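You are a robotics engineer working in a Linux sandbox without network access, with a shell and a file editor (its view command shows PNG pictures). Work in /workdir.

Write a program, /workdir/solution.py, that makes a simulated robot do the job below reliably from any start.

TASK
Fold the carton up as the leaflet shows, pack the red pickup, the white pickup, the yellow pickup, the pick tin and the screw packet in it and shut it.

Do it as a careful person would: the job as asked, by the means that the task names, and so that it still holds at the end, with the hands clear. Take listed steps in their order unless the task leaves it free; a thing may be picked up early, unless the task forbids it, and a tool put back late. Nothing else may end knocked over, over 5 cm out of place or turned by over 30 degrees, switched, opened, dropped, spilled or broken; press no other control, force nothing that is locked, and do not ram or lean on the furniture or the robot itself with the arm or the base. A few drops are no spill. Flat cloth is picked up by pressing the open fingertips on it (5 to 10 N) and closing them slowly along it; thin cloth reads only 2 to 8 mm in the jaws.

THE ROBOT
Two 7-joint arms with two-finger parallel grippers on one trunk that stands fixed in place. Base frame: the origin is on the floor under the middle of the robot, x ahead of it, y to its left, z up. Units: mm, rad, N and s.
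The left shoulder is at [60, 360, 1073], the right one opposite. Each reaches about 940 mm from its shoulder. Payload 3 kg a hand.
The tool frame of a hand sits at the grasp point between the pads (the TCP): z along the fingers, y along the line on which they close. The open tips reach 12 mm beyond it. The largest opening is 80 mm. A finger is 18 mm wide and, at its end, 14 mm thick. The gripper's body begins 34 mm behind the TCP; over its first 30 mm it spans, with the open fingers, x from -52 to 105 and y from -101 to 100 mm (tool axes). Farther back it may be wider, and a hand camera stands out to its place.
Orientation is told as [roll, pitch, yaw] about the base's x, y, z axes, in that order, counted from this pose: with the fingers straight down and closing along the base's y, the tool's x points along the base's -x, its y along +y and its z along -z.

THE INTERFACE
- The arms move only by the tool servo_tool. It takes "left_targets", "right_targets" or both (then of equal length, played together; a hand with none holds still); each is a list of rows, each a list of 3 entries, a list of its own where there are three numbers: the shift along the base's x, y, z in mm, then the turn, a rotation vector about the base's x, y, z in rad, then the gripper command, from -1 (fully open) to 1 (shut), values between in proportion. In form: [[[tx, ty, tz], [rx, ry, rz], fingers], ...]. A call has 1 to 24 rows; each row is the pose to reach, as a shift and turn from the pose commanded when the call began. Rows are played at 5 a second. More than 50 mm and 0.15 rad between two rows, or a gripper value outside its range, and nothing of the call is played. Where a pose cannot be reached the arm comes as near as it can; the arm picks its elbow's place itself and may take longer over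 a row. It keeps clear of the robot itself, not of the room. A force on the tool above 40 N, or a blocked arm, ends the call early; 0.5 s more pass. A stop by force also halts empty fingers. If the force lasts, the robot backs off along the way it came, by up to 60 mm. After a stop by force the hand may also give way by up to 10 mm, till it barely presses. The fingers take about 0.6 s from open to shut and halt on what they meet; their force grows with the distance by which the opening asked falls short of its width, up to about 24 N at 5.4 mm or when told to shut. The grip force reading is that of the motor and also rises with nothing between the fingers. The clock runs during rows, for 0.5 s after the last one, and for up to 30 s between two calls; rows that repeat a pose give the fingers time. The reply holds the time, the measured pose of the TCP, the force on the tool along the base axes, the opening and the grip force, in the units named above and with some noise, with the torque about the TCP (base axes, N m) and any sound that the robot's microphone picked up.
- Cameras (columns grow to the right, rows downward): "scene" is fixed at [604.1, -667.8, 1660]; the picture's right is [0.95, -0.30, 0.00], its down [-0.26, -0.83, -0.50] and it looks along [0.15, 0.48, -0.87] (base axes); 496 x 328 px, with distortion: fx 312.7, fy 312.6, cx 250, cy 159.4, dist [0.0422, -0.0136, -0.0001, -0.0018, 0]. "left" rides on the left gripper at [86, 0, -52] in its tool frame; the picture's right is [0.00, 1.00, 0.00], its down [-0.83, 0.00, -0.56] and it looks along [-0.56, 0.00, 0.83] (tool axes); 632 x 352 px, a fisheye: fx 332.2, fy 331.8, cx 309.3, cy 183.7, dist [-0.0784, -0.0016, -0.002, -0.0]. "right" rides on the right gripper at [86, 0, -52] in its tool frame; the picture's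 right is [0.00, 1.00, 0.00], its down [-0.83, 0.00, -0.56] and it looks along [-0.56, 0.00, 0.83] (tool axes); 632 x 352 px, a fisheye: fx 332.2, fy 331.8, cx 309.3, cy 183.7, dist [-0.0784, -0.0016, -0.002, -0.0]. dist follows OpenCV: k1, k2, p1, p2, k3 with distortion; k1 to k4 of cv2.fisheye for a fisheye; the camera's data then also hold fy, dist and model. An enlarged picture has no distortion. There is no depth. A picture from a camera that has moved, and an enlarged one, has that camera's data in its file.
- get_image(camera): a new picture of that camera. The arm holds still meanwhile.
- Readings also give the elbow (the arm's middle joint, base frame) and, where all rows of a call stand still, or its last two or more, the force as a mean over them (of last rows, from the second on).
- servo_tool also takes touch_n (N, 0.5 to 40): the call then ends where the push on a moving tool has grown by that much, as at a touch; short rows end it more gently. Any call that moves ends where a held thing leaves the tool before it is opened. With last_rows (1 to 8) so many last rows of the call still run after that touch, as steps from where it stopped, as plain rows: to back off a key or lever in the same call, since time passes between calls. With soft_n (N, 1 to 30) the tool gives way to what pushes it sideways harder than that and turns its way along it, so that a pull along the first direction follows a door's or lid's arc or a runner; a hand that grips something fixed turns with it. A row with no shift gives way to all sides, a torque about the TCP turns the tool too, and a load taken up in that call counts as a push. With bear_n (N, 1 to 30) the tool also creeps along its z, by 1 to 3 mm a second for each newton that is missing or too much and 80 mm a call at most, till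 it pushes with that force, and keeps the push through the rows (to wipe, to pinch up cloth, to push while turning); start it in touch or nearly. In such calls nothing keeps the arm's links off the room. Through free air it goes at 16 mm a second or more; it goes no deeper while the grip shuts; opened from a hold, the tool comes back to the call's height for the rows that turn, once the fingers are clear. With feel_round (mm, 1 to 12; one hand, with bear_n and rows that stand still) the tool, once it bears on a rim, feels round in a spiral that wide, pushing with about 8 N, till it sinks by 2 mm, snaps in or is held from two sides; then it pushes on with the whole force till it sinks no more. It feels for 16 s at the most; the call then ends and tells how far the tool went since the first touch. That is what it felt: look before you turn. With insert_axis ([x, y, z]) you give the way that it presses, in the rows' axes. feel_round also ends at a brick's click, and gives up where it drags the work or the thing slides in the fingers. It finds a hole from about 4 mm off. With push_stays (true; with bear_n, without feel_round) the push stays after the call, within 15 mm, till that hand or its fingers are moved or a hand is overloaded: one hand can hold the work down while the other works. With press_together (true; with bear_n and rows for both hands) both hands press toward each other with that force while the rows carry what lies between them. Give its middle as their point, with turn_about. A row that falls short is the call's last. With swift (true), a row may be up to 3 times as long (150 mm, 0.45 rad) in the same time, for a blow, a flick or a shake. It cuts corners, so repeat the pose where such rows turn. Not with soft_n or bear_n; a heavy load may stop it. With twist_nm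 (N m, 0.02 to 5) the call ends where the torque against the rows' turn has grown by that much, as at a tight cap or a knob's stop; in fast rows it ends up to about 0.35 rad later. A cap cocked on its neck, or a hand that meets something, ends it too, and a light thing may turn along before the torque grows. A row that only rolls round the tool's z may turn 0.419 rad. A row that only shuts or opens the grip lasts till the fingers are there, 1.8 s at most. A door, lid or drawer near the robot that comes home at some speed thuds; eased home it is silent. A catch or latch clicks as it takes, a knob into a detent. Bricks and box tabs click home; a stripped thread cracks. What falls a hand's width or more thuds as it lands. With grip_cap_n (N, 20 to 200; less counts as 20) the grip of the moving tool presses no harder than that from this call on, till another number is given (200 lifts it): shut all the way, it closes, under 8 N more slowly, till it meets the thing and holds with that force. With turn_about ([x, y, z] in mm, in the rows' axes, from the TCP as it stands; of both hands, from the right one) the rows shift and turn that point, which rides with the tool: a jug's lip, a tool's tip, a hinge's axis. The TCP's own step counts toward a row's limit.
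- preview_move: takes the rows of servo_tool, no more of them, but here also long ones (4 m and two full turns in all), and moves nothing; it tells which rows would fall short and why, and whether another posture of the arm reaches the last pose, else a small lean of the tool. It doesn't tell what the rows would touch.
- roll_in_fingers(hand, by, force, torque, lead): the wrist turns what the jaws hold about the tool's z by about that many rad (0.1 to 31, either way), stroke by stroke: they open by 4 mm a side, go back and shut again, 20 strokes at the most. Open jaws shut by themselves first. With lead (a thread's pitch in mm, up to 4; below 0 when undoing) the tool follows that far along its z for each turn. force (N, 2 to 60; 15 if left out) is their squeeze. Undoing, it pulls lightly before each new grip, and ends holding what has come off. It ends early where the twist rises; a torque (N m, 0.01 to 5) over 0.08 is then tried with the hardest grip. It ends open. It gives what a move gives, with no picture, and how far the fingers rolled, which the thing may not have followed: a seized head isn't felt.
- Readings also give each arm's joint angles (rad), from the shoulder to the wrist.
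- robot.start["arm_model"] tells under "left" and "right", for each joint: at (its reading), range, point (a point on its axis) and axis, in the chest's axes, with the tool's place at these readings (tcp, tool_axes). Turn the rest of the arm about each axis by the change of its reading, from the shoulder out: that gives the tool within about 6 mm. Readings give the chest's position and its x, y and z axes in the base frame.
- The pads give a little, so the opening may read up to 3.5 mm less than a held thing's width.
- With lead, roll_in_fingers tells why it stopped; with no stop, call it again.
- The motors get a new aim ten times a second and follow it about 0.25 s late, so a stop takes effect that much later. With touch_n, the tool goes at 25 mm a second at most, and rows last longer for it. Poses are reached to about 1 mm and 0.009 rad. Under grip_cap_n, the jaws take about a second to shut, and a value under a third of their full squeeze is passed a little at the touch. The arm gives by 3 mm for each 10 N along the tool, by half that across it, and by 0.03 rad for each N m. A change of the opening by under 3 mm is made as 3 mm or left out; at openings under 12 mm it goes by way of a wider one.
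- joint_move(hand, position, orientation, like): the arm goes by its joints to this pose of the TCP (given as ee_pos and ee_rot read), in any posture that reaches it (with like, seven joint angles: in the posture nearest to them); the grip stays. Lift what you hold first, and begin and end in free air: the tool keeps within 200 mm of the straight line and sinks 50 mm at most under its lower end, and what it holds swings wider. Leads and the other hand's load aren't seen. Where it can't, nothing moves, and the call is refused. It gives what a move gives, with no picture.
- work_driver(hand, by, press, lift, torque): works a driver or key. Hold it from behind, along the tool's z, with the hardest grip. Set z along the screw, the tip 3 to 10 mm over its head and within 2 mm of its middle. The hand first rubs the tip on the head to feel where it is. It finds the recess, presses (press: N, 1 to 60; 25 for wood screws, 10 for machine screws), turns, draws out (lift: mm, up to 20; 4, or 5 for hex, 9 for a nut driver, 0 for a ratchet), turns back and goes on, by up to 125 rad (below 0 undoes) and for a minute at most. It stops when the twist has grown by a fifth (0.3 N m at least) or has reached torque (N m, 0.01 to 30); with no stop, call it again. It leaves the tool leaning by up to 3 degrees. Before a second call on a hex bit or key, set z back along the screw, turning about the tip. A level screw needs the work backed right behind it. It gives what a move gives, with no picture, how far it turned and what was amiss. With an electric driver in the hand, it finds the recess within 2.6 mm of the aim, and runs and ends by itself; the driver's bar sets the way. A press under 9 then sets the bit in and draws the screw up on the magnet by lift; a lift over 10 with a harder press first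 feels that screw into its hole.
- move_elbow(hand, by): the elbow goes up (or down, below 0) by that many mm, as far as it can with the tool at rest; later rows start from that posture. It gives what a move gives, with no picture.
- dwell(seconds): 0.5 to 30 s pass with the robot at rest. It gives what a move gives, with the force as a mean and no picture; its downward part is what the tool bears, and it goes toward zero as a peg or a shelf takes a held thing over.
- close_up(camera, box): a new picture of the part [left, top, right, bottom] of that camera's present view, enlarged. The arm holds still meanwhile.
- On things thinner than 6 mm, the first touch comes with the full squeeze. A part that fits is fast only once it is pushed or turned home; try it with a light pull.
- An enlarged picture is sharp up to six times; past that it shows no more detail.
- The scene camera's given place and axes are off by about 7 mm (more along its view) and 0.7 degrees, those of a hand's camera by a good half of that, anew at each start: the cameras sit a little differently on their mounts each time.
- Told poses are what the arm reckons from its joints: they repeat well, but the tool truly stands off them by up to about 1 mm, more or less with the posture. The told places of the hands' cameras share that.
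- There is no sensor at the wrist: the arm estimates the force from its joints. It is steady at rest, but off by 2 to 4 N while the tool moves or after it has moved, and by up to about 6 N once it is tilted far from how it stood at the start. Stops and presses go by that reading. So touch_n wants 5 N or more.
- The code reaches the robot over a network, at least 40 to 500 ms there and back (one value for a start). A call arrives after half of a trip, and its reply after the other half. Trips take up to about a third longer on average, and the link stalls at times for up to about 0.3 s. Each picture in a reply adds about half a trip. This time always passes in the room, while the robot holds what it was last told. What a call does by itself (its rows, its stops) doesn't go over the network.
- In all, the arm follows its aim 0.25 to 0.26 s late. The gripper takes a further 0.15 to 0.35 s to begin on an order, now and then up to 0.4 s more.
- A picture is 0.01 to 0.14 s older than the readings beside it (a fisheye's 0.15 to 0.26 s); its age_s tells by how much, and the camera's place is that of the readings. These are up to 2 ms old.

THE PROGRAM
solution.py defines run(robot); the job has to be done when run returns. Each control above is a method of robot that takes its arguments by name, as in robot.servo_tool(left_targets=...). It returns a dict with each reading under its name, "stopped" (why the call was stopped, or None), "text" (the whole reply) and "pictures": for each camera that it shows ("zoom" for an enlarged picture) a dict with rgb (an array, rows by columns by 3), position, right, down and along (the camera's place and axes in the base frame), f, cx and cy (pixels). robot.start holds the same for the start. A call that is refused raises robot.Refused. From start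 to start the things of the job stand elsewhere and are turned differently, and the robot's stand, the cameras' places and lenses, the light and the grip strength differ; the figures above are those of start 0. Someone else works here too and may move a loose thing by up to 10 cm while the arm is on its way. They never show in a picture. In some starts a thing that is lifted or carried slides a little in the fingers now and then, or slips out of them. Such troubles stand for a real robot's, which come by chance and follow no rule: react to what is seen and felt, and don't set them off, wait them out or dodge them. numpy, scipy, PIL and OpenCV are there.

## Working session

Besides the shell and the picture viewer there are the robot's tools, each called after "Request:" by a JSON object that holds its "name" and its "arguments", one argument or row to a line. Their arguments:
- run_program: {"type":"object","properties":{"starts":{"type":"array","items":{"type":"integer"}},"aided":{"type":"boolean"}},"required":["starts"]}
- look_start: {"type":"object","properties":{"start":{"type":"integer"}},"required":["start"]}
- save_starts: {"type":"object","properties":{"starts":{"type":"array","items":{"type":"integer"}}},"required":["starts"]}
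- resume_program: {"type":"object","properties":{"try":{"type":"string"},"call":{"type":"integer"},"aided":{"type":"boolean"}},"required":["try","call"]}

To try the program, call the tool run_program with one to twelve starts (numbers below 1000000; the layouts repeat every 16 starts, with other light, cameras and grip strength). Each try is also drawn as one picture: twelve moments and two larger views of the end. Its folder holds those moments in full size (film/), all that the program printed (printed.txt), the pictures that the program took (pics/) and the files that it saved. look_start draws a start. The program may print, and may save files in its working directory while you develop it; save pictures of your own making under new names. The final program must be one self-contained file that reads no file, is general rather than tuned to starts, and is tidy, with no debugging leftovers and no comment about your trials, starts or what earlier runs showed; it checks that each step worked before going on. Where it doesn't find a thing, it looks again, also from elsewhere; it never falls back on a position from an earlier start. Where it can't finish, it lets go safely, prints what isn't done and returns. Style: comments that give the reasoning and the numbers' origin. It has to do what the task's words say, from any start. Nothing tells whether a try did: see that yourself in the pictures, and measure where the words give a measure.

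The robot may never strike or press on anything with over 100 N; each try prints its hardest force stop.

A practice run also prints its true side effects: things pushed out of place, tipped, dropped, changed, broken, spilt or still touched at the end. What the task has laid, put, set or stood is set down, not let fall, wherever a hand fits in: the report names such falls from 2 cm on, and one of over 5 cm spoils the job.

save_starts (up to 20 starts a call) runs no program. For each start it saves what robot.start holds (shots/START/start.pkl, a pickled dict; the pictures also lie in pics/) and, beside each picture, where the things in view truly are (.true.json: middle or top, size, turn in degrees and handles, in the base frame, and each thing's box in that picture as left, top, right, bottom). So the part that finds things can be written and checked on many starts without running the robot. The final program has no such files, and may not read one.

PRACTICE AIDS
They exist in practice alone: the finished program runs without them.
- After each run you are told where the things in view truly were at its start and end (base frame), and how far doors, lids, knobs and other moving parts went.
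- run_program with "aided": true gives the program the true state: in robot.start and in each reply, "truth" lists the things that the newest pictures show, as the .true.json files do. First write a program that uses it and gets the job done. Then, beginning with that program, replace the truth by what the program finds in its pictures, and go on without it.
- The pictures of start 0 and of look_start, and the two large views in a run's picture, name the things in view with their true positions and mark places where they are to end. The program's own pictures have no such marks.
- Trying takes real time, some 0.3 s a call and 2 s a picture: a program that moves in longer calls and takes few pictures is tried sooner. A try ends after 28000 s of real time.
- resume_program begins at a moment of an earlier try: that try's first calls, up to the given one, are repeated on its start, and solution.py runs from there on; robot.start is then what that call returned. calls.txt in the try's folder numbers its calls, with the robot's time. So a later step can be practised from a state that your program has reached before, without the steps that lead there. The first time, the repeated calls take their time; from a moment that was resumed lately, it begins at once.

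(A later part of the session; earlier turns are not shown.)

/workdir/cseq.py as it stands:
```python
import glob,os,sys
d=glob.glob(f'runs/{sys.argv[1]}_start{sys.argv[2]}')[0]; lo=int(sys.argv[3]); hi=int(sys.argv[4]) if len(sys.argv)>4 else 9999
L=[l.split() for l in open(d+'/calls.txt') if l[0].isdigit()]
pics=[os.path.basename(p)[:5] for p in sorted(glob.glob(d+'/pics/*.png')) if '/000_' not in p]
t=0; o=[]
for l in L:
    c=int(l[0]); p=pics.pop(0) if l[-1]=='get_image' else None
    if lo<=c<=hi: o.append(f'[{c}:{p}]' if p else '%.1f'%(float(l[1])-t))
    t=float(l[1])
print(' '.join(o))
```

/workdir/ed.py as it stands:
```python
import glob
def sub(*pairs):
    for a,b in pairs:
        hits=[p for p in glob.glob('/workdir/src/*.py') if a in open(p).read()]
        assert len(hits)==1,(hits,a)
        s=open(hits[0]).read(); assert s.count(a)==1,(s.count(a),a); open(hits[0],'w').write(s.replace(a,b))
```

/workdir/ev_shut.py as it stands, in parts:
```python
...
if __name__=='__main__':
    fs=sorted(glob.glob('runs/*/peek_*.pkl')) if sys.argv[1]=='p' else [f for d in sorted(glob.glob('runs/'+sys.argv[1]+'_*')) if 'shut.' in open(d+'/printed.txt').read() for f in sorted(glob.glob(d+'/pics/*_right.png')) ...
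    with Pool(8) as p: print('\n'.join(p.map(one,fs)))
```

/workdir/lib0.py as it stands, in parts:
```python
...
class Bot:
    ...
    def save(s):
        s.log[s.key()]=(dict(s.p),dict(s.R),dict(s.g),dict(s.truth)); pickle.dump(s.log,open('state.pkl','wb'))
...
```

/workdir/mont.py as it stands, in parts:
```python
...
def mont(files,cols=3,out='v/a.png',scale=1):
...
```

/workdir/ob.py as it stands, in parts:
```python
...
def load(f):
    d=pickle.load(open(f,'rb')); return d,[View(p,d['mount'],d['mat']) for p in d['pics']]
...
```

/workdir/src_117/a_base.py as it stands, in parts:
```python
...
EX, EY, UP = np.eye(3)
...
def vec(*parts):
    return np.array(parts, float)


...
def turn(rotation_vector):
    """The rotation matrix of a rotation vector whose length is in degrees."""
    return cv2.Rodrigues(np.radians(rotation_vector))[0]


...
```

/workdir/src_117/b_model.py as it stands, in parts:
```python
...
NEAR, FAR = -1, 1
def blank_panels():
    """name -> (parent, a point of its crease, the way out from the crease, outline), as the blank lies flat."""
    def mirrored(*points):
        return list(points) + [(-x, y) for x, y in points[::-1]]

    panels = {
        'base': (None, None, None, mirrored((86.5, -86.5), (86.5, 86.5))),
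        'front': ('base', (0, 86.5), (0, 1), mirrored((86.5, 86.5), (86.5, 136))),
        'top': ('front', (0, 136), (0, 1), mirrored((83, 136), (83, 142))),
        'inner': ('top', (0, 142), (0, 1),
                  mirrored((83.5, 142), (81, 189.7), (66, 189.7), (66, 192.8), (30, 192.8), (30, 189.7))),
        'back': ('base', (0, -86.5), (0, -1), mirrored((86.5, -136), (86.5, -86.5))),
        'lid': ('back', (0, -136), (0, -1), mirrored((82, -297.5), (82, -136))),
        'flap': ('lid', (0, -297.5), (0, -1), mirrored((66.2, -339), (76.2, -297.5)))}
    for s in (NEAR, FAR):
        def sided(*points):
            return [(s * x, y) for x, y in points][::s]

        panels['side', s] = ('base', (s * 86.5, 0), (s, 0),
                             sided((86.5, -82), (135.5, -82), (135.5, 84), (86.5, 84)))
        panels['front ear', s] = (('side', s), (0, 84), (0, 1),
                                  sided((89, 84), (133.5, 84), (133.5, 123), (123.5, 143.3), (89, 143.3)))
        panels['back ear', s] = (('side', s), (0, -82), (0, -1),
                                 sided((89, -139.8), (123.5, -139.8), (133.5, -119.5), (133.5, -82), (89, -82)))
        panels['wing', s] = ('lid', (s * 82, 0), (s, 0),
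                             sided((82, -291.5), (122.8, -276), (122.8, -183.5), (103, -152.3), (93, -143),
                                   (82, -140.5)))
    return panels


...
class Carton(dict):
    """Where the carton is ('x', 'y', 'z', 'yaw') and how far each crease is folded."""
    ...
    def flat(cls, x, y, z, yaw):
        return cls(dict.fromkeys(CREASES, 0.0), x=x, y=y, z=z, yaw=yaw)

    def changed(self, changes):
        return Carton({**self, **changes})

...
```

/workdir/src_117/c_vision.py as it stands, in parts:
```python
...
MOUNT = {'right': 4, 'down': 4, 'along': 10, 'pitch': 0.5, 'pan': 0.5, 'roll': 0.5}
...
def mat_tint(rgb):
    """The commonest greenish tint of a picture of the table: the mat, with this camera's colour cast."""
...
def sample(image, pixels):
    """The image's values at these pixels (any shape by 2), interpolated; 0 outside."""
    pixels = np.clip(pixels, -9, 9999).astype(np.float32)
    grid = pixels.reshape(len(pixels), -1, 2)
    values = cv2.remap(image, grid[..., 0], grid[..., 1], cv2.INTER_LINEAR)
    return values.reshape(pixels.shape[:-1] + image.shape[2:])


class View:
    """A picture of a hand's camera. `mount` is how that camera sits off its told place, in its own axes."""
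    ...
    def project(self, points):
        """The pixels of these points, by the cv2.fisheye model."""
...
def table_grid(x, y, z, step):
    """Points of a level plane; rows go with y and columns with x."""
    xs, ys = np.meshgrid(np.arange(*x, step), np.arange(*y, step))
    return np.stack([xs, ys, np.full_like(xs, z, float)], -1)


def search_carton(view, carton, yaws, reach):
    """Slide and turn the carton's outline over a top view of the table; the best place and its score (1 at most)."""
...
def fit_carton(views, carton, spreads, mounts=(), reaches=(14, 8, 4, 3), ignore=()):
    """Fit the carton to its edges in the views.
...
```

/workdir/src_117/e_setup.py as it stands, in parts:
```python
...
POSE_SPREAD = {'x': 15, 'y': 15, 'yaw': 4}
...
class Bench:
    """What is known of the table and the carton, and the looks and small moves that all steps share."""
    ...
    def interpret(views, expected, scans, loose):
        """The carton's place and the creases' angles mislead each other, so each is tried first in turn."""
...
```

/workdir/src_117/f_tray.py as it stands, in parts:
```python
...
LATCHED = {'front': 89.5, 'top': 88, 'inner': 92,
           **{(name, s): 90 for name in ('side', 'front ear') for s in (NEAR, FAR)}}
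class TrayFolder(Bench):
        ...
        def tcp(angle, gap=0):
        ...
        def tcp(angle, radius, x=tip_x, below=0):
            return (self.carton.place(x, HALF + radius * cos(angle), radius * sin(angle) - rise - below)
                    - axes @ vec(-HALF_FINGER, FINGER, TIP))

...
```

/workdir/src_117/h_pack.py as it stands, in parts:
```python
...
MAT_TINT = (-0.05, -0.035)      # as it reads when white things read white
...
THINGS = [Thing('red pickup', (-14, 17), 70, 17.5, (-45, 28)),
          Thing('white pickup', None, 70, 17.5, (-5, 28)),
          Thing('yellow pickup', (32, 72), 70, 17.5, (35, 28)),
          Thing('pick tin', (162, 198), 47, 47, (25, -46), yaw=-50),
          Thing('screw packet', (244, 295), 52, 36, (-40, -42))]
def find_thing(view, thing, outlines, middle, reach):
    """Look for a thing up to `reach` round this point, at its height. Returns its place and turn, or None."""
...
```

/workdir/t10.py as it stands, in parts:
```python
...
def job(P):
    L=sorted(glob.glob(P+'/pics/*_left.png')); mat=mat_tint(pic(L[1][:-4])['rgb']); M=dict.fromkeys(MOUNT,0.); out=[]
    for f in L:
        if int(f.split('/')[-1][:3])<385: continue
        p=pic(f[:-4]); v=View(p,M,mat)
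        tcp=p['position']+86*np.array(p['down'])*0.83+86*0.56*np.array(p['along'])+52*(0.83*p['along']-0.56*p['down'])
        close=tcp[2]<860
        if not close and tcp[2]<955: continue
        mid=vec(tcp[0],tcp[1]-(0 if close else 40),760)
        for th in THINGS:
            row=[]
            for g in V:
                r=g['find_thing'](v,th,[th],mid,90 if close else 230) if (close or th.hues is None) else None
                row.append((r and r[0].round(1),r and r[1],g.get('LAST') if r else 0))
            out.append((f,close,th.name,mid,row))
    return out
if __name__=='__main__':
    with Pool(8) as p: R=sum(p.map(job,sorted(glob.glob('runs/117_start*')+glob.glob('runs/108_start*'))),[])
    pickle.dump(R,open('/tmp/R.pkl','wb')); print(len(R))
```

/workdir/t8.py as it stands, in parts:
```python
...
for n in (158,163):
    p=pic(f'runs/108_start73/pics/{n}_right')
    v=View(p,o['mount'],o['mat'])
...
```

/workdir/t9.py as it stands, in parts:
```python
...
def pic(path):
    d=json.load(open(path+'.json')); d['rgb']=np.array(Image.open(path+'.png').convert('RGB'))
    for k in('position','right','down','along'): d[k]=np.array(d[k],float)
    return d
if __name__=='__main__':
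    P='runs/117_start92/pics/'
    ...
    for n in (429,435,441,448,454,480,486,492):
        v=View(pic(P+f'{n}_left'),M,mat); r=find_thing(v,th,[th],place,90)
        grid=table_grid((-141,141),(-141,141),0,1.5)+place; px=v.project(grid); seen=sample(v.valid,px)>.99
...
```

```bash
cd /workdir && cat > t11.py <<'F'
import pickle,numpy as np
R=pickle.load(open('/tmp/R.pkl','rb'))
for name in sorted({r[2] for r in R}):
  for close in (True,False):
    rows=[r for r in R if r[2]==name and r[1]==close]
    near=lambda r,k:r[4][k][0] is not None and (not close or np.linalg.norm((r[4][k][0]-r[3])[:2])<25)
    sel=[r for r in rows if any(near(r,k) for k in range(3))]
    if not sel: continue
    S=np.array([[x[2] for x in r[4]] for r in sel])
    print(name,close,len(rows),len(sel),'found',(S>0).sum(0),'pcts',np.percentile(S,[0,5,25,50],axis=0).T.round(2).tolist())
n=0
for f,close,name,mid,row in R:
    P=[x[0] for x in row]
    if any(p is None for p in P)!=all(p is None for p in P) or (all(p is not None for p in P) and max(np.linalg.norm(P[0]-p) for p in P)>4):
        n+=1
        if n<45: print(f[5:].replace('/pics','').replace('_left.png',''),int(close),name[:6],[(None if p is None else (p-mid)[:2].round().astype(int).tolist(),round(s,2)) for p,_,s in row])
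print(n)
F
python t11.py
```

```text
pick tin True 399 63 found [63 63 63] pcts [[0.75, 0.79, 0.86, 0.89], [0.82, 0.84, 0.89, 0.92], [0.82, 0.84, 0.89, 0.92]]
red pickup True 399 81 found [81 81 81] pcts [[0.78, 0.83, 0.86, 0.88], [0.8, 0.85, 0.88, 0.9], [0.8, 0.85, 0.88, 0.9]]
screw packet True 399 73 found [73 71 71] pcts [[0.67, 0.71, 0.81, 0.87], [0.0, 0.78, 0.86, 0.93], [0.0, 0.7, 0.85, 0.93]]
white pickup True 399 84 found [77 84 84] pcts [[0.0, 0.0, 0.8, 0.85], [0.62, 0.74, 0.84, 0.87], [0.72, 0.78, 0.84, 0.87]]
white pickup False 38 38 found [38 38 38] pcts [[0.61, 0.86, 0.93, 0.93], [0.74, 0.9, 0.94, 0.95], [0.61, 0.88, 0.94, 0.95]]
yellow pickup True 399 75 found [75 75 75] pcts [[0.72, 0.8, 0.83, 0.85], [0.78, 0.81, 0.84, 0.87], [0.72, 0.8, 0.84, 0.87]]
108_start65/405 1 white  [([-57, -23], 0.81), (None, 0), ([-57, -23], 0.8)]
108_start65/405 1 screw  [([2, 4], 0.7), ([2, 0], 0.9), ([2, 4], 0.71)]
108_start65/428 1 white  [(None, 0), ([4, -35], 0.65), (None, 0)]
108_start65/428 1 screw  [([1, 1], 0.79), (None, 0), (None, 0)]
108_start65/430 1 white  [(None, 0), ([1, -35], 0.66), (None, 0)]
108_start65/430 1 screw  [([1, 1], 0.8), (None, 0), (None, 0)]
108_start65/505 1 white  [([-56, -78], 0.65), ([75, 78], 0.65), ([-56, -77], 0.61)]
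108_start65/505 1 yellow [(None, 0), ([-75, -71], 0.6), (None, 0)]
108_start70/454 1 white  [(None, 0), ([37, 76], 0.6), (None, 0)]
108_start71/406 1 white  [([-54, -66], 0.63), (None, 0), ([-54, -66], 0.63)]
108_start71/419 1 white  [([-57, -67], 0.62), (None, 0), (None, 0)]
108_start71/474 1 pick t [(None, 0), ([-74, 47], 0.9), ([-74, 47], 0.9)]
108_start71/525 1 white  [(None, 0), ([87, 83], 0.73), (None, 0)]
108_start72/448 1 white  [(None, 0), ([41, 77], 0.62), (None, 0)]
108_start72/500 1 white  [([-27, 63], 0.62), ([-27, 54], 0.63), ([-27, 54], 0.63)]
108_start72/546 1 white  [([36, 60], 0.69), ([36, 56], 0.69), ([36, 59], 0.69)]
108_start75/425 1 pick t [(None, 0), ([58, -69], 0.63), (None, 0)]
108_start75/477 1 pick t [(None, 0), ([-23, -78], 0.67), (None, 0)]
108_start75/496 1 red pi [(None, 0), ([-4, 69], 0.6), ([-4, 69], 0.6)]
108_start75/553 1 white  [(None, 0), ([-26, 64], 0.6), ([-26, 64], 0.6)]
108_start79/449 1 pick t [(None, 0), ([-71, 48], 0.94), ([-71, 48], 0.94)]
108_start79/475 1 white  [([-63, -69], 0.63), (None, 0), ([-63, -73], 0.78)]
108_start83/438 1 white  [([0, 2], 0.74), ([37, 77], 0.72), ([0, 2], 0.75)]
117_start80/452 1 yellow [([3, 9], 0.73), ([3, 3], 0.88), ([3, 9], 0.73)]
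117_start80/454 1 yellow [([3, 9], 0.72), ([3, 3], 0.87), ([3, 9], 0.72)]
117_start80/480 1 white  [([-57, -81], 0.69), (None, 0), (None, 0)]
117_start80/540 1 white  [([1, 8], 0.71), ([42, 77], 0.75), ([1, 8], 0.72)]
117_start80/595 1 white  [(None, 0), ([-34, 6], 0.77), ([-34, 6], 0.77)]
117_start81/401 1 white  [([-60, -27], 0.8), (None, 0), ([-60, -27], 0.8)]
117_start81/401 1 screw  [([0, -2], 0.67), ([0, -6], 0.84), ([0, -2], 0.68)]
117_start81/453 1 white  [([-58, -82], 0.66), ([77, 75], 0.74), ([-58, -81], 0.6)]
117_start81/453 1 yellow [(None, 0), ([-78, -55], 0.63), (None, 0)]
117_start81/565 1 white  [([-41, -8], 0.63), ([-41, -2], 0.87), ([-41, -2], 0.87)]
117_start84/407 1 pick t [(None, 0), ([-22, 71], 0.61), ([-22, 71], 0.61)]
117_start84/549 1 white  [(None, 0), ([-29, 66], 0.61), ([-29, 66], 0.61)]
117_start85/535 1 white  [([41, 62], 0.61), ([41, 57], 0.6), ([41, 57], 0.61)]
117_start85/541 1 white  [(None, 0), ([-39, -3], 0.87), ([-39, -3], 0.87)]
117_start86/543 0 white  [([-225, -209], 0.61), ([-201, -110], 0.74), ([-225, -209], 0.61)]
117_start87/416 1 white  [([-58, -62], 0.6), (None, 0), ([-58, -62], 0.6)]
117_start88/449 1 white  [(None, 0), ([38, 76], 0.6), (None, 0)]
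117_start89/410 1 white  [(None, 0), (None, 0), ([76, -56], 0.6)]
117_start89/455 1 white  [(None, 0), ([39, 77], 0.68), (None, 0)]
117_start89/462 1 white  [(None, 0), ([34, 72], 0.73), (None, 0)]
117_start89/566 1 white  [([-26, 60], 0.65), ([-26, 54], 0.66), ([-26, 54], 0.66)]
68
```

```bash
cd /workdir && cat > t12.py <<'F'
from t9 import *
R=pickle.load(open('/tmp/R.pkl','rb'))
want=['108_start65/pics/405','117_start81/pics/401','108_start79/pics/475','108_start72/pics/546','117_start80/pics/540','117_start86/pics/543']
ims=[]
for w in want:
    f,close,name,mid,row=next(r for r in R if w in r[0] and r[2]=='white pickup')
    p=pic(f[:-4]); v=View(p,dict.fromkeys(MOUNT,0.),vec(0,0)); im=p['rgb'].copy()
    q,yaw,s=row[2]
    pts=np.array([q+turn(UP*yaw)@vec(a*35,b*9,0) for a,b in((1,1),(1,-1),(-1,-1),(-1,1))])
    cv2.polylines(im,[np.int32(v.project(pts))],True,(255,0,0),1); cv2.putText(im,w+' %.2f'%s,(5,15),0,.5,(255,0,0))
    ims.append(im)
Image.fromarray(np.vstack([np.hstack(ims[i:i+2]) for i in(0,2,4)])).save('v/a.png')
F
python t12.py
```

```text
(no output)
```

View /workdir/v/a.png

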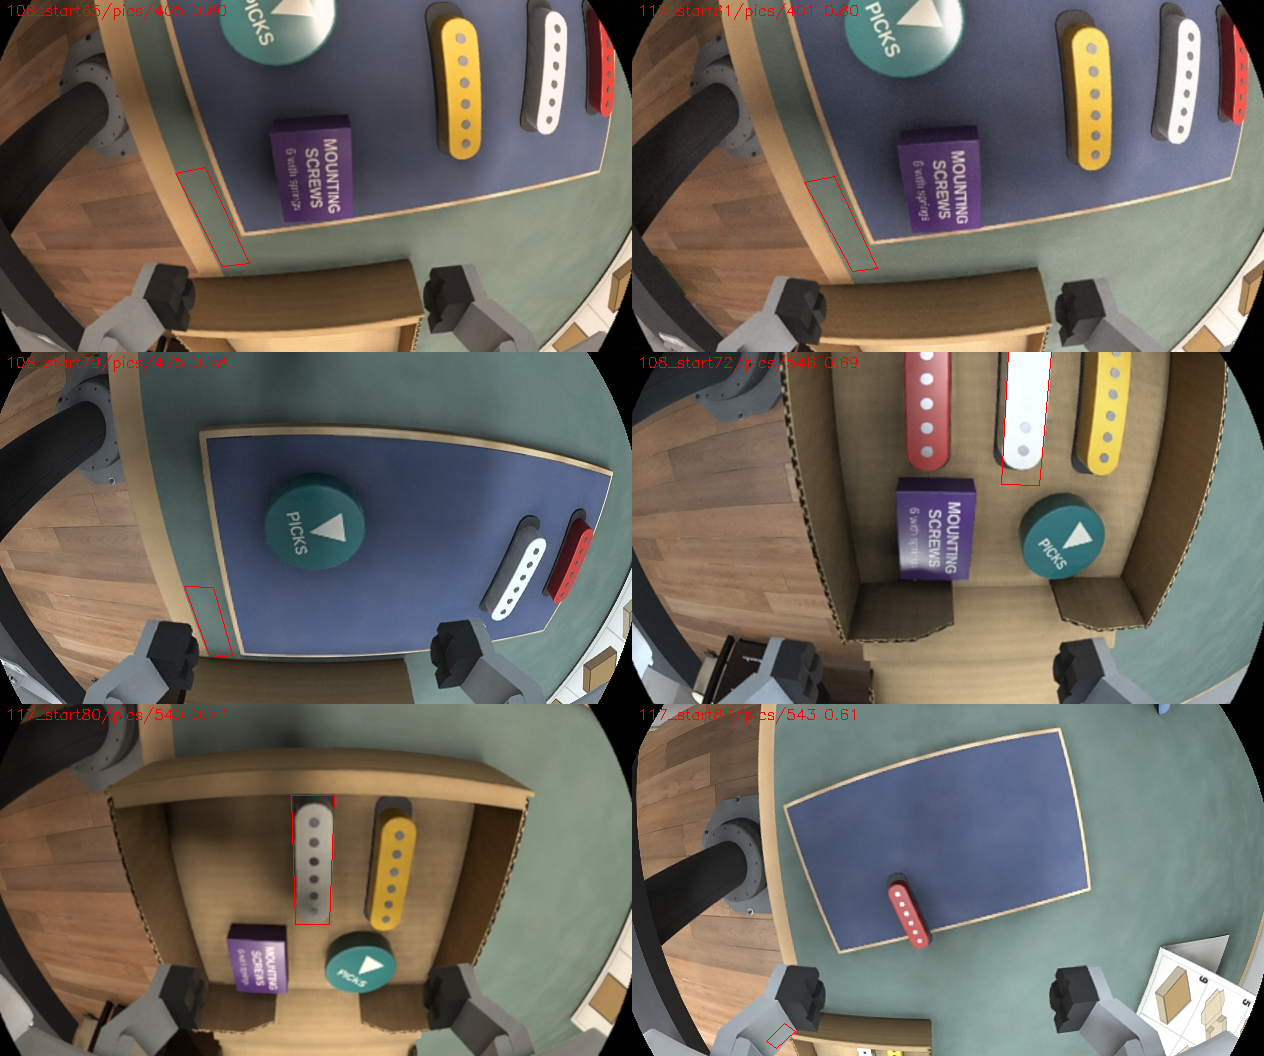

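```bash
cd /workdir && cat > t13.py <<'F'
from t9 import *
R=pickle.load(open('/tmp/R.pkl','rb')); mats={}; T=[];Fa=[]
for f,close,name,mid,row in R:
    if name!='white pickup': continue
    P=f.split('/pics')[0]
    if P not in mats: mats[P]=mat_tint(pic(sorted(glob.glob(P+'/pics/*_left.png'))[1][:-4])['rgb'])
    for k in (2,1):
        q,yaw,s=row[k]
        if q is None or (k==1 and row[2][0] is not None and np.linalg.norm(q-row[2][0])<15): continue
        v=View(pic(f[:-4]),dict.fromkeys(MOUNT,0.),mats[P])
        pts=table_grid((-25,26),(-6,7),0,2.)@turn(UP*yaw).T+q; px=v.project(pts); ok=sample(v.valid,px)>.99
        t=sample(v.tint,px)[ok]; true=close and np.linalg.norm((q-mid)[:2])<25
        (T if true else Fa).append((f[5:].replace('/pics','')[:-9],k,round(s,2),*np.percentile(t[:,0],[15,50]).round(3),np.median(t[:,1]).round(3)))
A=np.array([t[3:] for t in T],float); print('true',len(T),np.percentile(A,[0,5,50,100],axis=0).round(3).tolist())
for t in sorted(Fa,key=lambda t:t[4])[:48]: print(*t)
F
python t13.py
```

```text
true 84 [[0.029, 0.032, 0.001], [0.048, 0.054, 0.006], [0.066, 0.068, 0.018], [0.078, 0.081, 0.055]]
108_start65/405 2 0.8 0.001 0.003 -0.009
117_start81/401 2 0.8 -0.0 0.004 -0.01
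108_start65/428 1 0.65 0.002 0.006 -0.007
108_start65/505 2 0.61 0.003 0.006 -0.005
108_start83/438 1 0.72 0.003 0.007 0.005
117_start80/540 1 0.75 0.004 0.007 0.001
117_start89/462 1 0.73 0.003 0.007 0.004
108_start65/430 1 0.66 0.003 0.008 -0.006
117_start81/453 2 0.6 0.006 0.009 -0.002
117_start90/411 1 0.61 0.003 0.009 -0.006
108_start71/406 2 0.63 0.007 0.012 -0.004
117_start93/456 2 0.6 0.009 0.013 -0.003
117_start87/416 2 0.6 0.007 0.014 -0.015
117_start88/449 1 0.6 0.008 0.014 0.006
117_start89/410 2 0.6 0.009 0.014 -0.002
117_start89/455 1 0.68 0.011 0.014 0.001
108_start72/448 1 0.62 0.009 0.015 0.002
117_start93/404 2 0.69 0.012 0.015 -0.002
108_start79/475 2 0.78 0.013 0.016 0.001
108_start70/454 1 0.6 0.009 0.017 -0.001
117_start89/553 2 0.67 0.029 0.03 0.06
108_start70/385 2 0.95 0.033 0.034 0.045
108_start70/429 2 0.93 0.033 0.035 0.038
108_start70/434 2 0.9 0.033 0.035 0.04
117_start87/439 2 0.95 0.036 0.037 0.079
117_start81/559 2 0.6 0.036 0.038 0.046
117_start81/395 2 0.96 0.037 0.039 0.047
108_start70/538 2 0.66 0.042 0.043 0.039
117_start87/436 2 0.95 0.04 0.043 0.055
117_start87/409 2 0.96 0.041 0.044 0.053
108_start65/425 2 0.95 0.044 0.045 0.051
117_start81/453 1 0.74 0.042 0.045 0.054
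117_start92/489 2 0.93 0.045 0.046 0.034
117_start92/655 2 0.6 0.045 0.046 0.045
108_start65/505 1 0.65 0.046 0.048 0.053
117_start80/397 2 0.95 0.048 0.048 0.055
117_start80/449 2 0.95 0.048 0.048 0.057
117_start84/401 2 0.94 0.048 0.048 0.061
117_start87/543 2 0.6 0.037 0.048 0.056
108_start70/432 2 0.91 0.043 0.049 0.033
117_start84/537 2 0.61 0.048 0.049 0.046
117_start92/454 2 0.93 0.046 0.049 0.027
117_start87/491 2 0.95 0.048 0.05 0.039
108_start65/399 2 0.94 0.05 0.051 0.051
108_start65/451 2 0.95 0.05 0.051 0.051
108_start71/525 1 0.73 0.049 0.052 0.057
117_start89/404 2 0.95 0.048 0.052 0.041
108_start70/417 2 0.92 0.051 0.053 0.029
```

```bash
cd /workdir && python - <<'F'
from ed import sub
sub(("""    pale = (saturation < 0.22) & (balanced.min(2) > 1.3 * np.median(balanced.min(2)[seen]))     # print, poles, glare
    if thing.hues is None:
        colours = [pale]
    else:       # yellow differs from card only in being stronger, so it is also looked for at a higher saturation
        fits = (hue - thing.hues[0]) % 360 < thing.hues[1] - thing.hues[0]
""","""    grey = np.minimum(balanced.min(2), 255)
    usual = np.median(grey[seen])
    if thing.hues is None:
        # In the hand's shadow, white is bright only against the 75 mm round it. The mat is pale too, but greener.
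        usual = np.minimum(usual, cv2.medianBlur(np.uint8(np.where(seen, grey, usual)), 51))
        pale = (saturation < 0.22) & (grey > 1.3 * usual) & (tint[..., 0] > MAT_TINT[0] + 0.02)
        colours = [pale]
    else:
        pale = (saturation < 0.22) & (grey > 1.3 * usual)       # print, poles and glare
        # Yellow differs from card only in being stronger, so it is also looked for at a higher saturation.
        fits = (hue - thing.hues[0]) % 360 < thing.hues[1] - thing.hues[0]
"""))
F
cat > t14.py <<'F'
from t9 import *
import t9
R=pickle.load(open('/tmp/R.pkl','rb')); mats={}; S=[]; th=THINGS[1]; n=0
for f,close,name,mid,row in R:
    if name!='white pickup': continue
    P=f.split('/pics')[0]
    if P not in mats: mats[P]=mat_tint(pic(sorted(glob.glob(P+'/pics/*_left.png'))[1][:-4])['rgb'])
    v=View(pic(f[:-4]),dict.fromkeys(MOUNT,0.),mats[P]); r=find_thing(v,th,[th],mid,90 if close else 230); s=t9.LAST if r else 0
    q=row[2][0]
    if q is not None and (not close or np.linalg.norm((q-mid)[:2])<25): S.append((close,row[0][2],s))
    if (r is None)!=(q is None) or (r and np.linalg.norm(r[0]-q)>4): print(f[5:].replace('/pics','')[:-9],int(close),'was',None if q is None else (q-mid)[:2].round(),round(row[2][2],2),'now',r and (r[0]-mid)[:2].round(),round(s,2))
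S=np.array(S)
for c in(1,0): print(c,np.percentile(S[S[:,0]==c][:,1:],[0,5,25,50],axis=0).T.round(2).tolist())
F
time python t14.py
```

```text
108_start65/405 1 was [-57. -23.] 0.8 now None 0
108_start65/505 1 was [-56. -77.] 0.61 now None 0
108_start71/406 1 was [-54. -66.] 0.63 now None 0
108_start79/475 1 was [-63. -73.] 0.78 now None 0
117_start81/401 1 was [-60. -27.] 0.8 now None 0
117_start81/453 1 was [-58. -81.] 0.6 now None 0
117_start85/553 1 was [-29.  54.] 0.63 now [-28.  60.] 0.63
117_start87/416 1 was [-58. -62.] 0.6 now None 0
117_start87/543 1 was [89. 86.] 0.6 now None 0
117_start88/500 1 was [-25.  54.] 0.61 now [-26.  62.] 0.61
117_start89/410 1 was [ 76. -56.] 0.6 now None 0
117_start93/404 1 was [-60. -35.] 0.69 now None 0
117_start93/456 1 was [-63. -90.] 0.6 now None 0
1 [[0.0, 0.0, 0.8, 0.85], [0.72, 0.78, 0.84, 0.87]]
0 [[0.61, 0.86, 0.93, 0.93], [0.61, 0.88, 0.94, 0.95]]
real	0m32.629s
user	0m32.086s
sys	0m0.759s
```

```bash
cd /workdir; python3 cseq.py 117 87 345 440; python3 cseq.py 108 79 335 440
```

```text
1.7 4.2 0.9 4.5 1.0 [350:401_r] 1.5 2.7 1.6 1.0 [355:406_r] 4.7 1.1 [358:409_l] 2.2 1.1 [361:413_r] 2.2 1.0 [364:416_l] 2.4 3.8 3.0 1.0 1.3 1.1 [371:423_r] 2.6 2.6 0.9 3.0 2.7 1.0 1.3 1.0 [380:432_r] 1.3 3.9 1.1 [384:436_l] 2.6 1.1 [387:439_l] 3.0 1.1 [390:443_l] 1.3 [392:445_l] 2.6 4.3 2.9 1.0 1.3 1.0 [399:452_r] 2.0 1.4 5.5 3.0 1.0 1.3 1.0 [407:460_r] 1.8 2.9 1.0 [411:464_l] 5.2 3.1 2.8 1.3 1.0 [417:471_r] 4.7 1.1 [420:474_l] 5.0 3.0 0.9 0.9 2.8 1.3 1.0 [428:482_r] 4.7 1.1 [431:485_l] 1.5 1.1 [434:488_r] 2.9 1.1 [437:491_l] 2.4 4.0 2.7
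4.3 0.8 3.4 1.1 [339:387_r] 1.4 2.6 1.7 1.0 [344:393_r] 3.7 1.1 [347:396_l] 2.3 1.1 [350:399_r] 2.5 1.0 [353:402_l] 1.9 3.8 2.8 1.1 1.3 1.0 [360:409_r] 1.9 2.7 4.8 3.0 1.0 1.2 1.1 [368:418_r] 1.9 1.9 1.0 [372:422_l] 4.3 2.6 4.0 1.2 1.0 [378:428_r] 3.7 1.8 [381:431_l] 3.9 3.1 1.0 0.8 2.4 1.3 1.0 [389:439_r] 3.7 1.1 [392:443_l] 1.4 1.0 [395:446_r] 3.0 1.0 [398:449_l] 1.9 3.9 3.0 1.0 1.2 1.1 [405:456_r] 2.5 2.3 5.3 3.0 1.0 1.2 1.1 [413:464_r] 1.3 1.8 1.0 [417:468_l] 1.4 1.0 [420:471_r] 2.3 1.0 [423:475_l] 1.5 3.4 2.5 1.0 1.2 1.1 [430:482_r] 2.7 0.6 4.6 2.9 2.6 1.0 1.2 1.1 [439:491_r] 1.3
```

```bash
cd /workdir && python -c "
from mont import mont
P='runs/117_start87/pics/'
mont([P+f for f in ('452_right.png','460_right.png','464_left.png','471_right.png','474_left.png','482_right.png')],cols=2,scale=0.8)"
```

```text
(no output)
```

View /workdir/v/a.png

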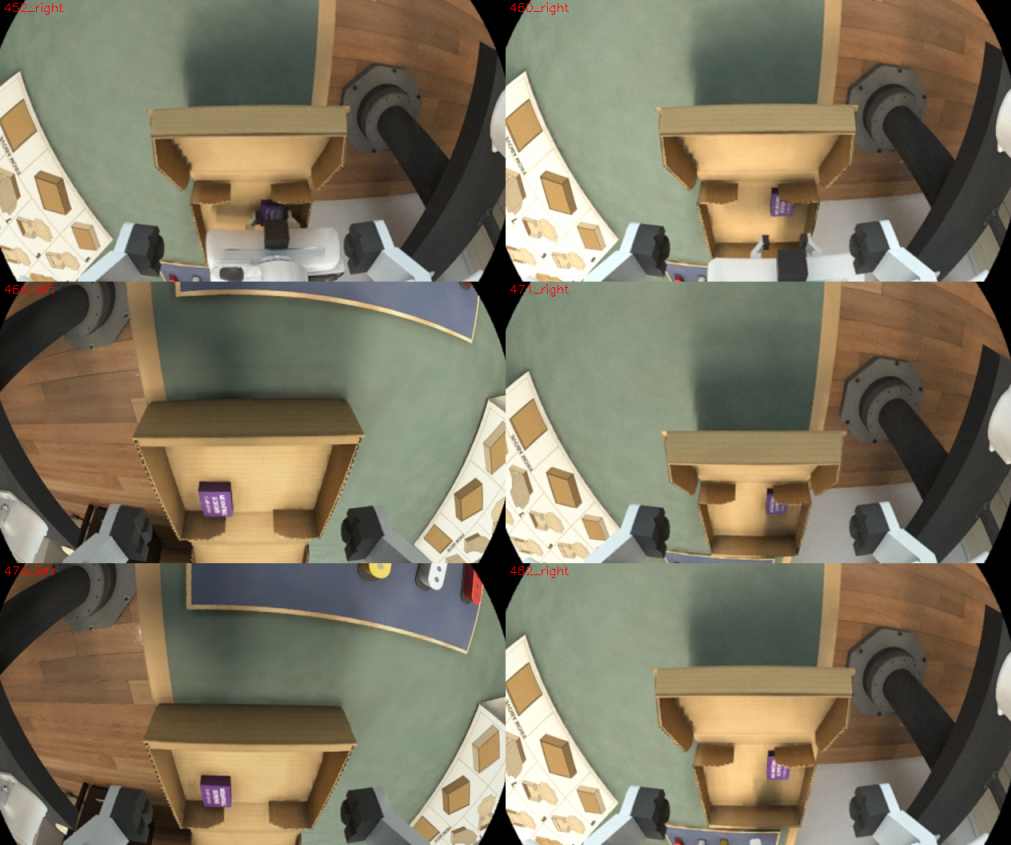

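```bash
cd /workdir && cat > t15.py <<'F'
from t9 import *
import time
def show(c): return '%.0f %.0f %.1f back %.0f'%(c['x'],c['y'],c['yaw'],c['back'])
for P,rs,ls,x0,y0 in (('runs/117_start87/pics/',(406,413,423,432,452,460,471,482,488),(464,474),630,-130),('runs/108_start79/pics/',(393,399,409,418,428,439,446),(422,431),631,-176)):
    M=dict.fromkeys(MOUNT,0.)
    mat={h:mat_tint(pic(sorted(glob.glob(P+f'*_{h}.png'))[1][:-4])['rgb']) for h in('left','right')}
    c=Carton.flat(x0,y0,740.6,0); c.update(LATCHED); c.update({('back ear',NEAR):93,('back ear',FAR):93,('wing',NEAR):96,('wing',FAR):96,'back':34,'flap':56})
    for n in rs:
        v=View(pic(P+f'{n}_right'),M,mat['right'])
        r,sh=Bench.interpret([v],c,{'back':(10,60)},())
        r2,sh2=fit_carton([v],c,{**POSE_SPREAD,'back':5},reaches=(8,4,3))
        r3,sh3=fit_carton([v],c,{'x':3,'y':3,'yaw':1,'back':5,'lid':3,'flap':6},reaches=(8,4,3))
        print(n,'R',show(r),round(sh,2),'| local',show(r2),round(sh2,2),'| tight',show(r3),round(sh3,2),'lid %.0f flap %.0f'%(r3['lid'],r3['flap']))
    for n in ls:
        v=View(pic(P+f'{n}_left'),M,mat['left'])
        for dy in (-40,-30,-20,-10,0,10,20,30,40):
            e=c.changed({'y':y0+dy})
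            r,sh=Bench.interpret([v],e,{'back':(0,60)},())
            mv,_=search_carton(v,r,np.arange(-45,46,3),140); r2,sh2=Bench.interpret([v],mv,{'back':(0,60)},())
            print(n,'L',dy,show(r),round(sh,2),'| search',show(r2),round(sh2,2))
F
time python t15.py
```

```text
406 R 626 -128 0.8 back 35 0.78 | local 626 -128 0.8 back 35 0.77 | tight 626 -128 0.9 back 34 0.78 lid 1 flap 56
413 R 626 -128 0.9 back 35 0.85 | local 626 -128 0.9 back 35 0.85 | tight 626 -128 0.9 back 34 0.86 lid 1 flap 55
423 R 626 -128 0.9 back 35 0.84 | local 626 -128 0.9 back 35 0.83 | tight 626 -128 0.9 back 34 0.85 lid 1 flap 55
432 R 626 -128 0.8 back 35 0.77 | local 626 -128 0.8 back 35 0.77 | tight 626 -128 0.9 back 34 0.78 lid 1 flap 52
452 R 623 -127 1.4 back 34 0.51 | local 623 -127 1.4 back 34 0.51 | tight 623 -127 1.4 back 33 0.51 lid 1 flap 56
460 R 621 -128 1.4 back 34 0.5 | local 621 -128 1.4 back 34 0.5 | tight 621 -128 1.4 back 33 0.51 lid 1 flap 55
471 R 620 -123 1.8 back 32 0.73 | local 620 -128 1.6 back 34 0.69 | tight 620 -129 1.5 back 32 0.66 lid 2 flap 55
482 R 627 -128 0.5 back 33 0.79 | local 627 -128 0.5 back 33 0.79 | tight 627 -128 0.6 back 33 0.79 lid 1 flap 56
488 R 627 -129 0.5 back 34 0.63 | local 627 -129 0.5 back 34 0.62 | tight 627 -130 0.5 back 34 0.62 lid 0 flap 55
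464 L -40 622 -171 0.0 back 26 0.55 | search 622 -127 0.2 back 30 0.65
464 L -30 622 -171 0.1 back 26 0.55 | search 622 -127 0.1 back 30 0.65
464 L -20 622 -127 0.2 back 30 0.65 | search 622 -127 0.1 back 30 0.65
464 L -10 622 -127 0.2 back 30 0.65 | search 622 -127 0.1 back 30 0.65
464 L 0 622 -127 0.2 back 27 0.65 | search 622 -127 0.2 back 30 0.65
464 L 10 622 -127 0.1 back 30 0.65 | search 622 -127 0.1 back 30 0.65
464 L 20 622 -127 0.1 back 30 0.65 | search 622 -127 0.2 back 30 0.65
464 L 30 622 -127 0.1 back 30 0.65 | search 622 -127 0.1 back 30 0.65
464 L 40 622 -88 0.1 back 9 0.32 | search 622 -127 0.1 back 30 0.65
474 L -40 621 -182 0.4 back 0 0.57 | search 656 -118 -29.5 back -0 0.19
474 L -30 621 -143 -0.6 back 23 0.35 | search 657 -113 -28.9 back 0 0.18
474 L -20 622 -128 0.2 back 28 0.66 | search 632 -115 -12.1 back 0 0.25
474 L -10 622 -123 -0.4 back 26 0.65 | search 637 -113 -15.2 back 1 0.18
474 L 0 622 -128 0.3 back 29 0.64 | search 632 -115 -12.1 back -0 0.25
474 L 10 622 -128 0.3 back 29 0.64 | search 632 -115 -12.1 back 0 0.25
474 L 20 622 -128 0.3 back 29 0.64 | search 632 -115 -12.2 back 0 0.25
474 L 30 622 -128 0.3 back 29 0.64 | search 632 -115 -12.1 back 0 0.25
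474 L 40 622 -82 -0.3 back 9 0.34 | search 631 -115 -12.1 back 0 0.24
393 R 622 -179 -0.2 back 37 0.64 | local 622 -178 0.9 back 35 0.56 | tight 622 -178 0.6 back 35 0.51 lid -0 flap 61
399 R 623 -178 -0.3 back 36 0.59 | local 622 -178 1.0 back 34 0.54 | tight 623 -178 0.5 back 35 0.47 lid -0 flap 61
409 R 623 -176 -0.2 back 36 0.68 | local 623 -176 0.4 back 34 0.58 | tight 623 -176 0.5 back 33 0.58 lid 1 flap 60
418 R 620 -172 0.2 back 34 0.4 | local 618 -176 0.1 back 36 0.35 | tight 618 -178 -0.2 back 34 0.37 lid 4 flap 51
428 R 621 -164 0.1 back 28 0.69 | local 621 -165 0.8 back 28 0.63 | tight 621 -166 0.5 back 27 0.63 lid 2 flap 57
439 R 622 -180 -0.8 back 29 0.69 | local 622 -180 0.3 back 33 0.61 | tight 622 -180 0.3 back 34 0.6 lid -0 flap 56
446 R 622 -181 -0.9 back 29 0.47 | local 622 -181 0.8 back 33 0.4 | tight 622 -179 0.3 back 33 0.36 lid -0 flap 56
422 L -40 624 -213 -0.5 back 28 0.46 | search 624 -154 -0.2 back 32 0.52
422 L -30 624 -213 -0.5 back 28 0.47 | search 624 -154 -0.3 back 27 0.52
422 L -20 624 -213 -0.5 back 28 0.46 | search 624 -154 -0.3 back 27 0.52
422 L -10 624 -170 -0.4 back 30 0.63 | search 624 -154 -0.3 back 26 0.52
422 L 0 624 -170 -0.4 back 30 0.63 | search 624 -154 -0.3 back 26 0.52
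422 L 10 624 -170 -0.4 back 30 0.63 | search 624 -154 -0.3 back 26 0.52
422 L 20 624 -154 -0.2 back 32 0.52 | search 624 -154 -0.3 back 24 0.53
422 L 30 624 -154 -0.2 back 32 0.52 | search 624 -154 -0.3 back 24 0.53
422 L 40 625 -132 -0.0 back 8 0.2 | search 624 -170 -0.4 back 30 0.63
431 L -40 627 -210 0.4 back 0 0.51 | search 664 -154 -48.2 back 61 0.16
431 L -30 627 -210 0.4 back 0 0.49 | search 664 -154 -48.4 back 61 0.16
431 L -20 627 -210 0.4 back 0 0.51 | search 658 -147 -36.0 back 16 0.17
431 L -10 628 -156 -0.2 back 21 0.79 | search 657 -145 -29.7 back 6 0.18
431 L 0 628 -156 -0.3 back 28 0.8 | search 655 -145 -29.5 back 6 0.18
431 L 10 628 -156 -0.3 back 23 0.79 | search 656 -145 -29.6 back 6 0.18
431 L 20 628 -156 -0.3 back 28 0.8 | search 657 -146 -34.2 back 10 0.18
431 L 30 628 -156 -0.3 back 28 0.8 | search 656 -145 -29.7 back 6 0.18
431 L 40 628 -156 -0.3 back 28 0.8 | search 656 -145 -29.8 back 6 0.19
real	0m32.997s
user	0m32.040s
sys	0m0.102s
```

```bash
cd /workdir && cat > t16.py <<'F'
from t9 import *
import re
from multiprocessing import Pool
cv2.setNumThreads(1)
def job(P):
    M=dict.fromkeys(MOUNT,0.); L=sorted(glob.glob(P+'/pics/*_right.png')); mat=mat_tint(pic(L[1][:-4])['rgb']); out=[]; c=None
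    for f in L:
        if int(f.split('/')[-1][:3])<370: continue
        p=pic(f[:-4]); tcp=p['position']+86*np.array(p['down'])*0.83+86*0.56*np.array(p['along'])+52*(0.83*p['along']-0.56*p['down'])
        if abs(tcp[2]-990.6)>3 or abs(p['along'][2]+0.83)>.02 or p['along'][1]<.5: continue
        yaw=math.degrees(math.atan2(-p['along'][0],p['along'][1])); q=tcp+turn(UP*yaw)@vec(0,260,0)
        c=Carton.flat(q[0],q[1],740.6,yaw); c.update(LATCHED); c.update({('back ear',NEAR):93,('back ear',FAR):93,('wing',NEAR):96,('wing',FAR):96,'back':34,'flap':56})
        v=View(p,M,mat); r,sh=Bench.interpret([v],c,{'back':(10,60)},())
        d=lambda r:(round(r['x']-c['x']),round(r['y']-c['y']),round(r['yaw']-c['yaw'],1))
        if sh<0.6:
            mv,_=search_carton(v,c,np.arange(-45,46,3),140); r2,sh2=Bench.interpret([v],mv,{'back':(10,60)},())
            out.append((f[5:].replace('/pics','')[:-10],d(r),round(sh,2),d(r2),round(sh2,2)))
        else: out.append((f[5:].replace('/pics','')[:-10],d(r),round(sh,2),None,0))
    return out
if __name__=='__main__':
    with Pool(2) as p: R=sum(p.map(job,sorted(glob.glob('runs/117_start*')+glob.glob('runs/108_start*'))),[])
    pickle.dump(R,open('/tmp/R2.pkl','wb')); print(len(R),np.percentile([r[2] for r in R],[0,1,5,25,50]))
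    for r in R:
        far=lambda d:np.hypot(*d[:2])>13 or abs(d[2])>4
        if far(r[1]) or r[2]<0.4 or (r[3] and far(r[3]) and r[4]>r[2]-.05): print(*r)
F
time timeout 570 python t16.py
```

```text
517 [0.32  0.36  0.458 0.62  0.69 ]
108_start65/521 (-2, -9, np.float64(-0.6)) 0.38 (-2, -6, np.float64(-0.0)) 0.48
108_start70/381 (-6, -15, np.float64(0.5)) 0.67 None 0
108_start70/388 (-5, -13, np.float64(0.5)) 0.6 None 0
108_start70/398 (-5, -13, np.float64(0.4)) 0.65 None 0
108_start70/406 (-11, -15, np.float64(0.3)) 0.36 (-11, -15, np.float64(0.4)) 0.36
108_start70/414 (-11, -17, np.float64(0.2)) 0.48 (-11, -17, np.float64(0.2)) 0.47
108_start70/425 (-10, -14, np.float64(0.3)) 0.62 None 0
108_start70/442 (-10, -14, np.float64(0.4)) 0.62 None 0
108_start70/450 (-10, -17, np.float64(0.4)) 0.59 (-10, -17, np.float64(0.4)) 0.59
108_start70/457 (-10, -16, np.float64(0.4)) 0.64 None 0
108_start70/468 (-10, -14, np.float64(0.4)) 0.62 None 0
108_start70/476 (-10, -15, np.float64(0.2)) 0.36 (-10, -16, np.float64(0.3)) 0.36
108_start70/483 (-10, -19, np.float64(0.2)) 0.5 (-10, -19, np.float64(0.2)) 0.5
108_start70/493 (-10, -14, np.float64(0.4)) 0.61 None 0
108_start70/502 (-10, -16, np.float64(0.5)) 0.6 None 0
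108_start70/509 (-10, -16, np.float64(0.4)) 0.64 None 0
108_start70/519 (-10, -15, np.float64(0.3)) 0.62 None 0
108_start70/528 (-10, -14, np.float64(0.4)) 0.6 None 0
108_start70/535 (-10, -15, np.float64(0.4)) 0.65 None 0
108_start70/541 (-10, -15, np.float64(0.7)) 0.51 (-10, -19, np.float64(0.2)) 0.48
108_start70/547 (-10, -15, np.float64(0.4)) 0.65 None 0
108_start70/553 (-10, -17, np.float64(0.3)) 0.51 (-10, -16, np.float64(0.3)) 0.52
108_start70/559 (-9, -15, np.float64(0.5)) 0.66 None 0
108_start70/565 (-10, -14, np.float64(0.4)) 0.64 None 0
108_start71/452 (-9, -26, np.float64(0.0)) 0.55 (-9, -1, np.float64(-0.1)) 0.38
108_start72/418 (-7, -19, np.float64(-0.9)) 0.56 (-7, 1, np.float64(0.6)) 0.55
108_start75/390 (2, 18, np.float64(1.9)) 0.64 None 0
108_start75/448 (2, 16, np.float64(1.7)) 0.69 None 0
108_start79/418 (-10, -5, np.float64(0.5)) 0.38 (-10, -4, np.float64(0.2)) 0.38
108_start79/516 (-6, 0, np.float64(0.2)) 0.36 (-6, -3, np.float64(-0.0)) 0.39
108_start79/595 (-5, -3, np.float64(0.0)) 0.51 (-6, -14, np.float64(0.6)) 0.5
108_start82/391 (-3, 13, np.float64(1.2)) 0.83 None 0
108_start82/475 (-4, 13, np.float64(1.3)) 0.81 None 0
108_start82/494 (-4, 13, np.float64(1.3)) 0.77 None 0
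108_start82/501 (-4, 13, np.float64(1.4)) 0.81 None 0
108_start82/520 (-9, -10, np.float64(-0.8)) 0.65 None 0
108_start82/545 (-8, 12, np.float64(0.6)) 0.8 None 0
108_start82/551 (-7, 12, np.float64(0.6)) 0.79 None 0
108_start83/383 (-12, -9, np.float64(1.4)) 0.66 None 0
108_start83/389 (-12, -6, np.float64(1.2)) 0.64 None 0
108_start83/399 (-12, -6, np.float64(1.4)) 0.65 None 0
108_start83/408 (-12, -7, np.float64(1.4)) 0.39 (-12, -9, np.float64(1.4)) 0.38
108_start83/415 (-12, -11, np.float64(1.1)) 0.51 (-12, -11, np.float64(1.1)) 0.5
108_start83/425 (-12, -7, np.float64(1.2)) 0.64 None 0
108_start83/434 (-12, -9, np.float64(1.2)) 0.66 None 0
108_start83/441 (-12, -8, np.float64(1.2)) 0.7 None 0
108_start83/451 (-11, -7, np.float64(1.3)) 0.65 None 0
108_start83/460 (-12, -9, np.float64(1.4)) 0.63 None 0
108_start83/467 (-11, -9, np.float64(1.4)) 0.67 None 0
108_start83/477 (-11, -8, np.float64(1.2)) 0.65 None 0
108_start83/485 (-11, -8, np.float64(1.1)) 0.64 None 0
108_start83/493 (-11, -8, np.float64(1.2)) 0.68 None 0
108_start83/503 (-11, -7, np.float64(1.1)) 0.65 None 0
108_start83/511 (-14, -10, np.float64(1.1)) 0.36 (-14, -10, np.float64(1.1)) 0.38
108_start83/518 (-14, -11, np.float64(1.0)) 0.53 (-14, -12, np.float64(1.0)) 0.46
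108_start83/525 (-14, -12, np.float64(0.9)) 0.53 (-14, -13, np.float64(0.9)) 0.49
108_start83/531 (-14, -9, np.float64(1.2)) 0.65 None 0
108_start83/537 (-14, -10, np.float64(1.2)) 0.66 None 0
108_start83/543 (-14, -9, np.float64(1.0)) 0.66 None 0
108_start83/549 (-14, -11, np.float64(0.9)) 0.52 (-14, -12, np.float64(0.9)) 0.46
117_start84/423 (-6, -6, np.float64(-0.1)) 0.39 (-6, -6, np.float64(-0.1)) 0.39
117_start84/475 (-6, -6, np.float64(0.2)) 0.36 (-6, -5, np.float64(0.2)) 0.36
117_start85/419 (-9, -9, np.float64(1.0)) 0.39 (-9, -9, np.float64(1.0)) 0.39
117_start85/426 (-9, -10, np.float64(1.0)) 0.5 (-9, -10, np.float64(0.9)) 0.5
117_start85/496 (-8, -5, np.float64(1.0)) 0.39 (-8, -5, np.float64(1.0)) 0.39
117_start85/503 (-9, -11, np.float64(1.0)) 0.56 (-9, -11, np.float64(1.0)) 0.56
117_start85/538 (-9, -11, np.float64(1.0)) 0.56 (-9, -11, np.float64(1.0)) 0.57
117_start87/471 (-6, 44, np.float64(1.1)) 0.68 None 0
117_start90/530 (-1, -11, np.float64(-1.0)) 0.38 (-1, -13, np.float64(-0.9)) 0.37
117_start90/537 (-1, -15, np.float64(-0.8)) 0.44 (-2, -15, np.float64(-0.8)) 0.44
117_start90/571 (-1, -10, np.float64(-0.8)) 0.36 (-1, -14, np.float64(-0.8)) 0.36
117_start90/578 (-1, -16, np.float64(-0.8)) 0.47 (-2, -16, np.float64(-0.8)) 0.48
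117_start90/590 (-2, -13, np.float64(-0.5)) 0.66 None 0
117_start90/596 (-1, -13, np.float64(-0.5)) 0.66 None 0
117_start90/602 (-1, -16, np.float64(-0.9)) 0.46 (-1, -16, np.float64(-0.9)) 0.46
117_start90/608 (-2, -17, np.float64(-0.8)) 0.49 (-2, -16, np.float64(-0.8)) 0.5
117_start92/587 (-3, -10, np.float64(0.1)) 0.36 (-3, -10, np.float64(0.1)) 0.36
117_start92/627 (-2, -9, np.float64(0.1)) 0.32 (-3, -10, np.float64(-0.0)) 0.34
real	1m53.943s
user	3m18.621s
sys	0m1.825s
```

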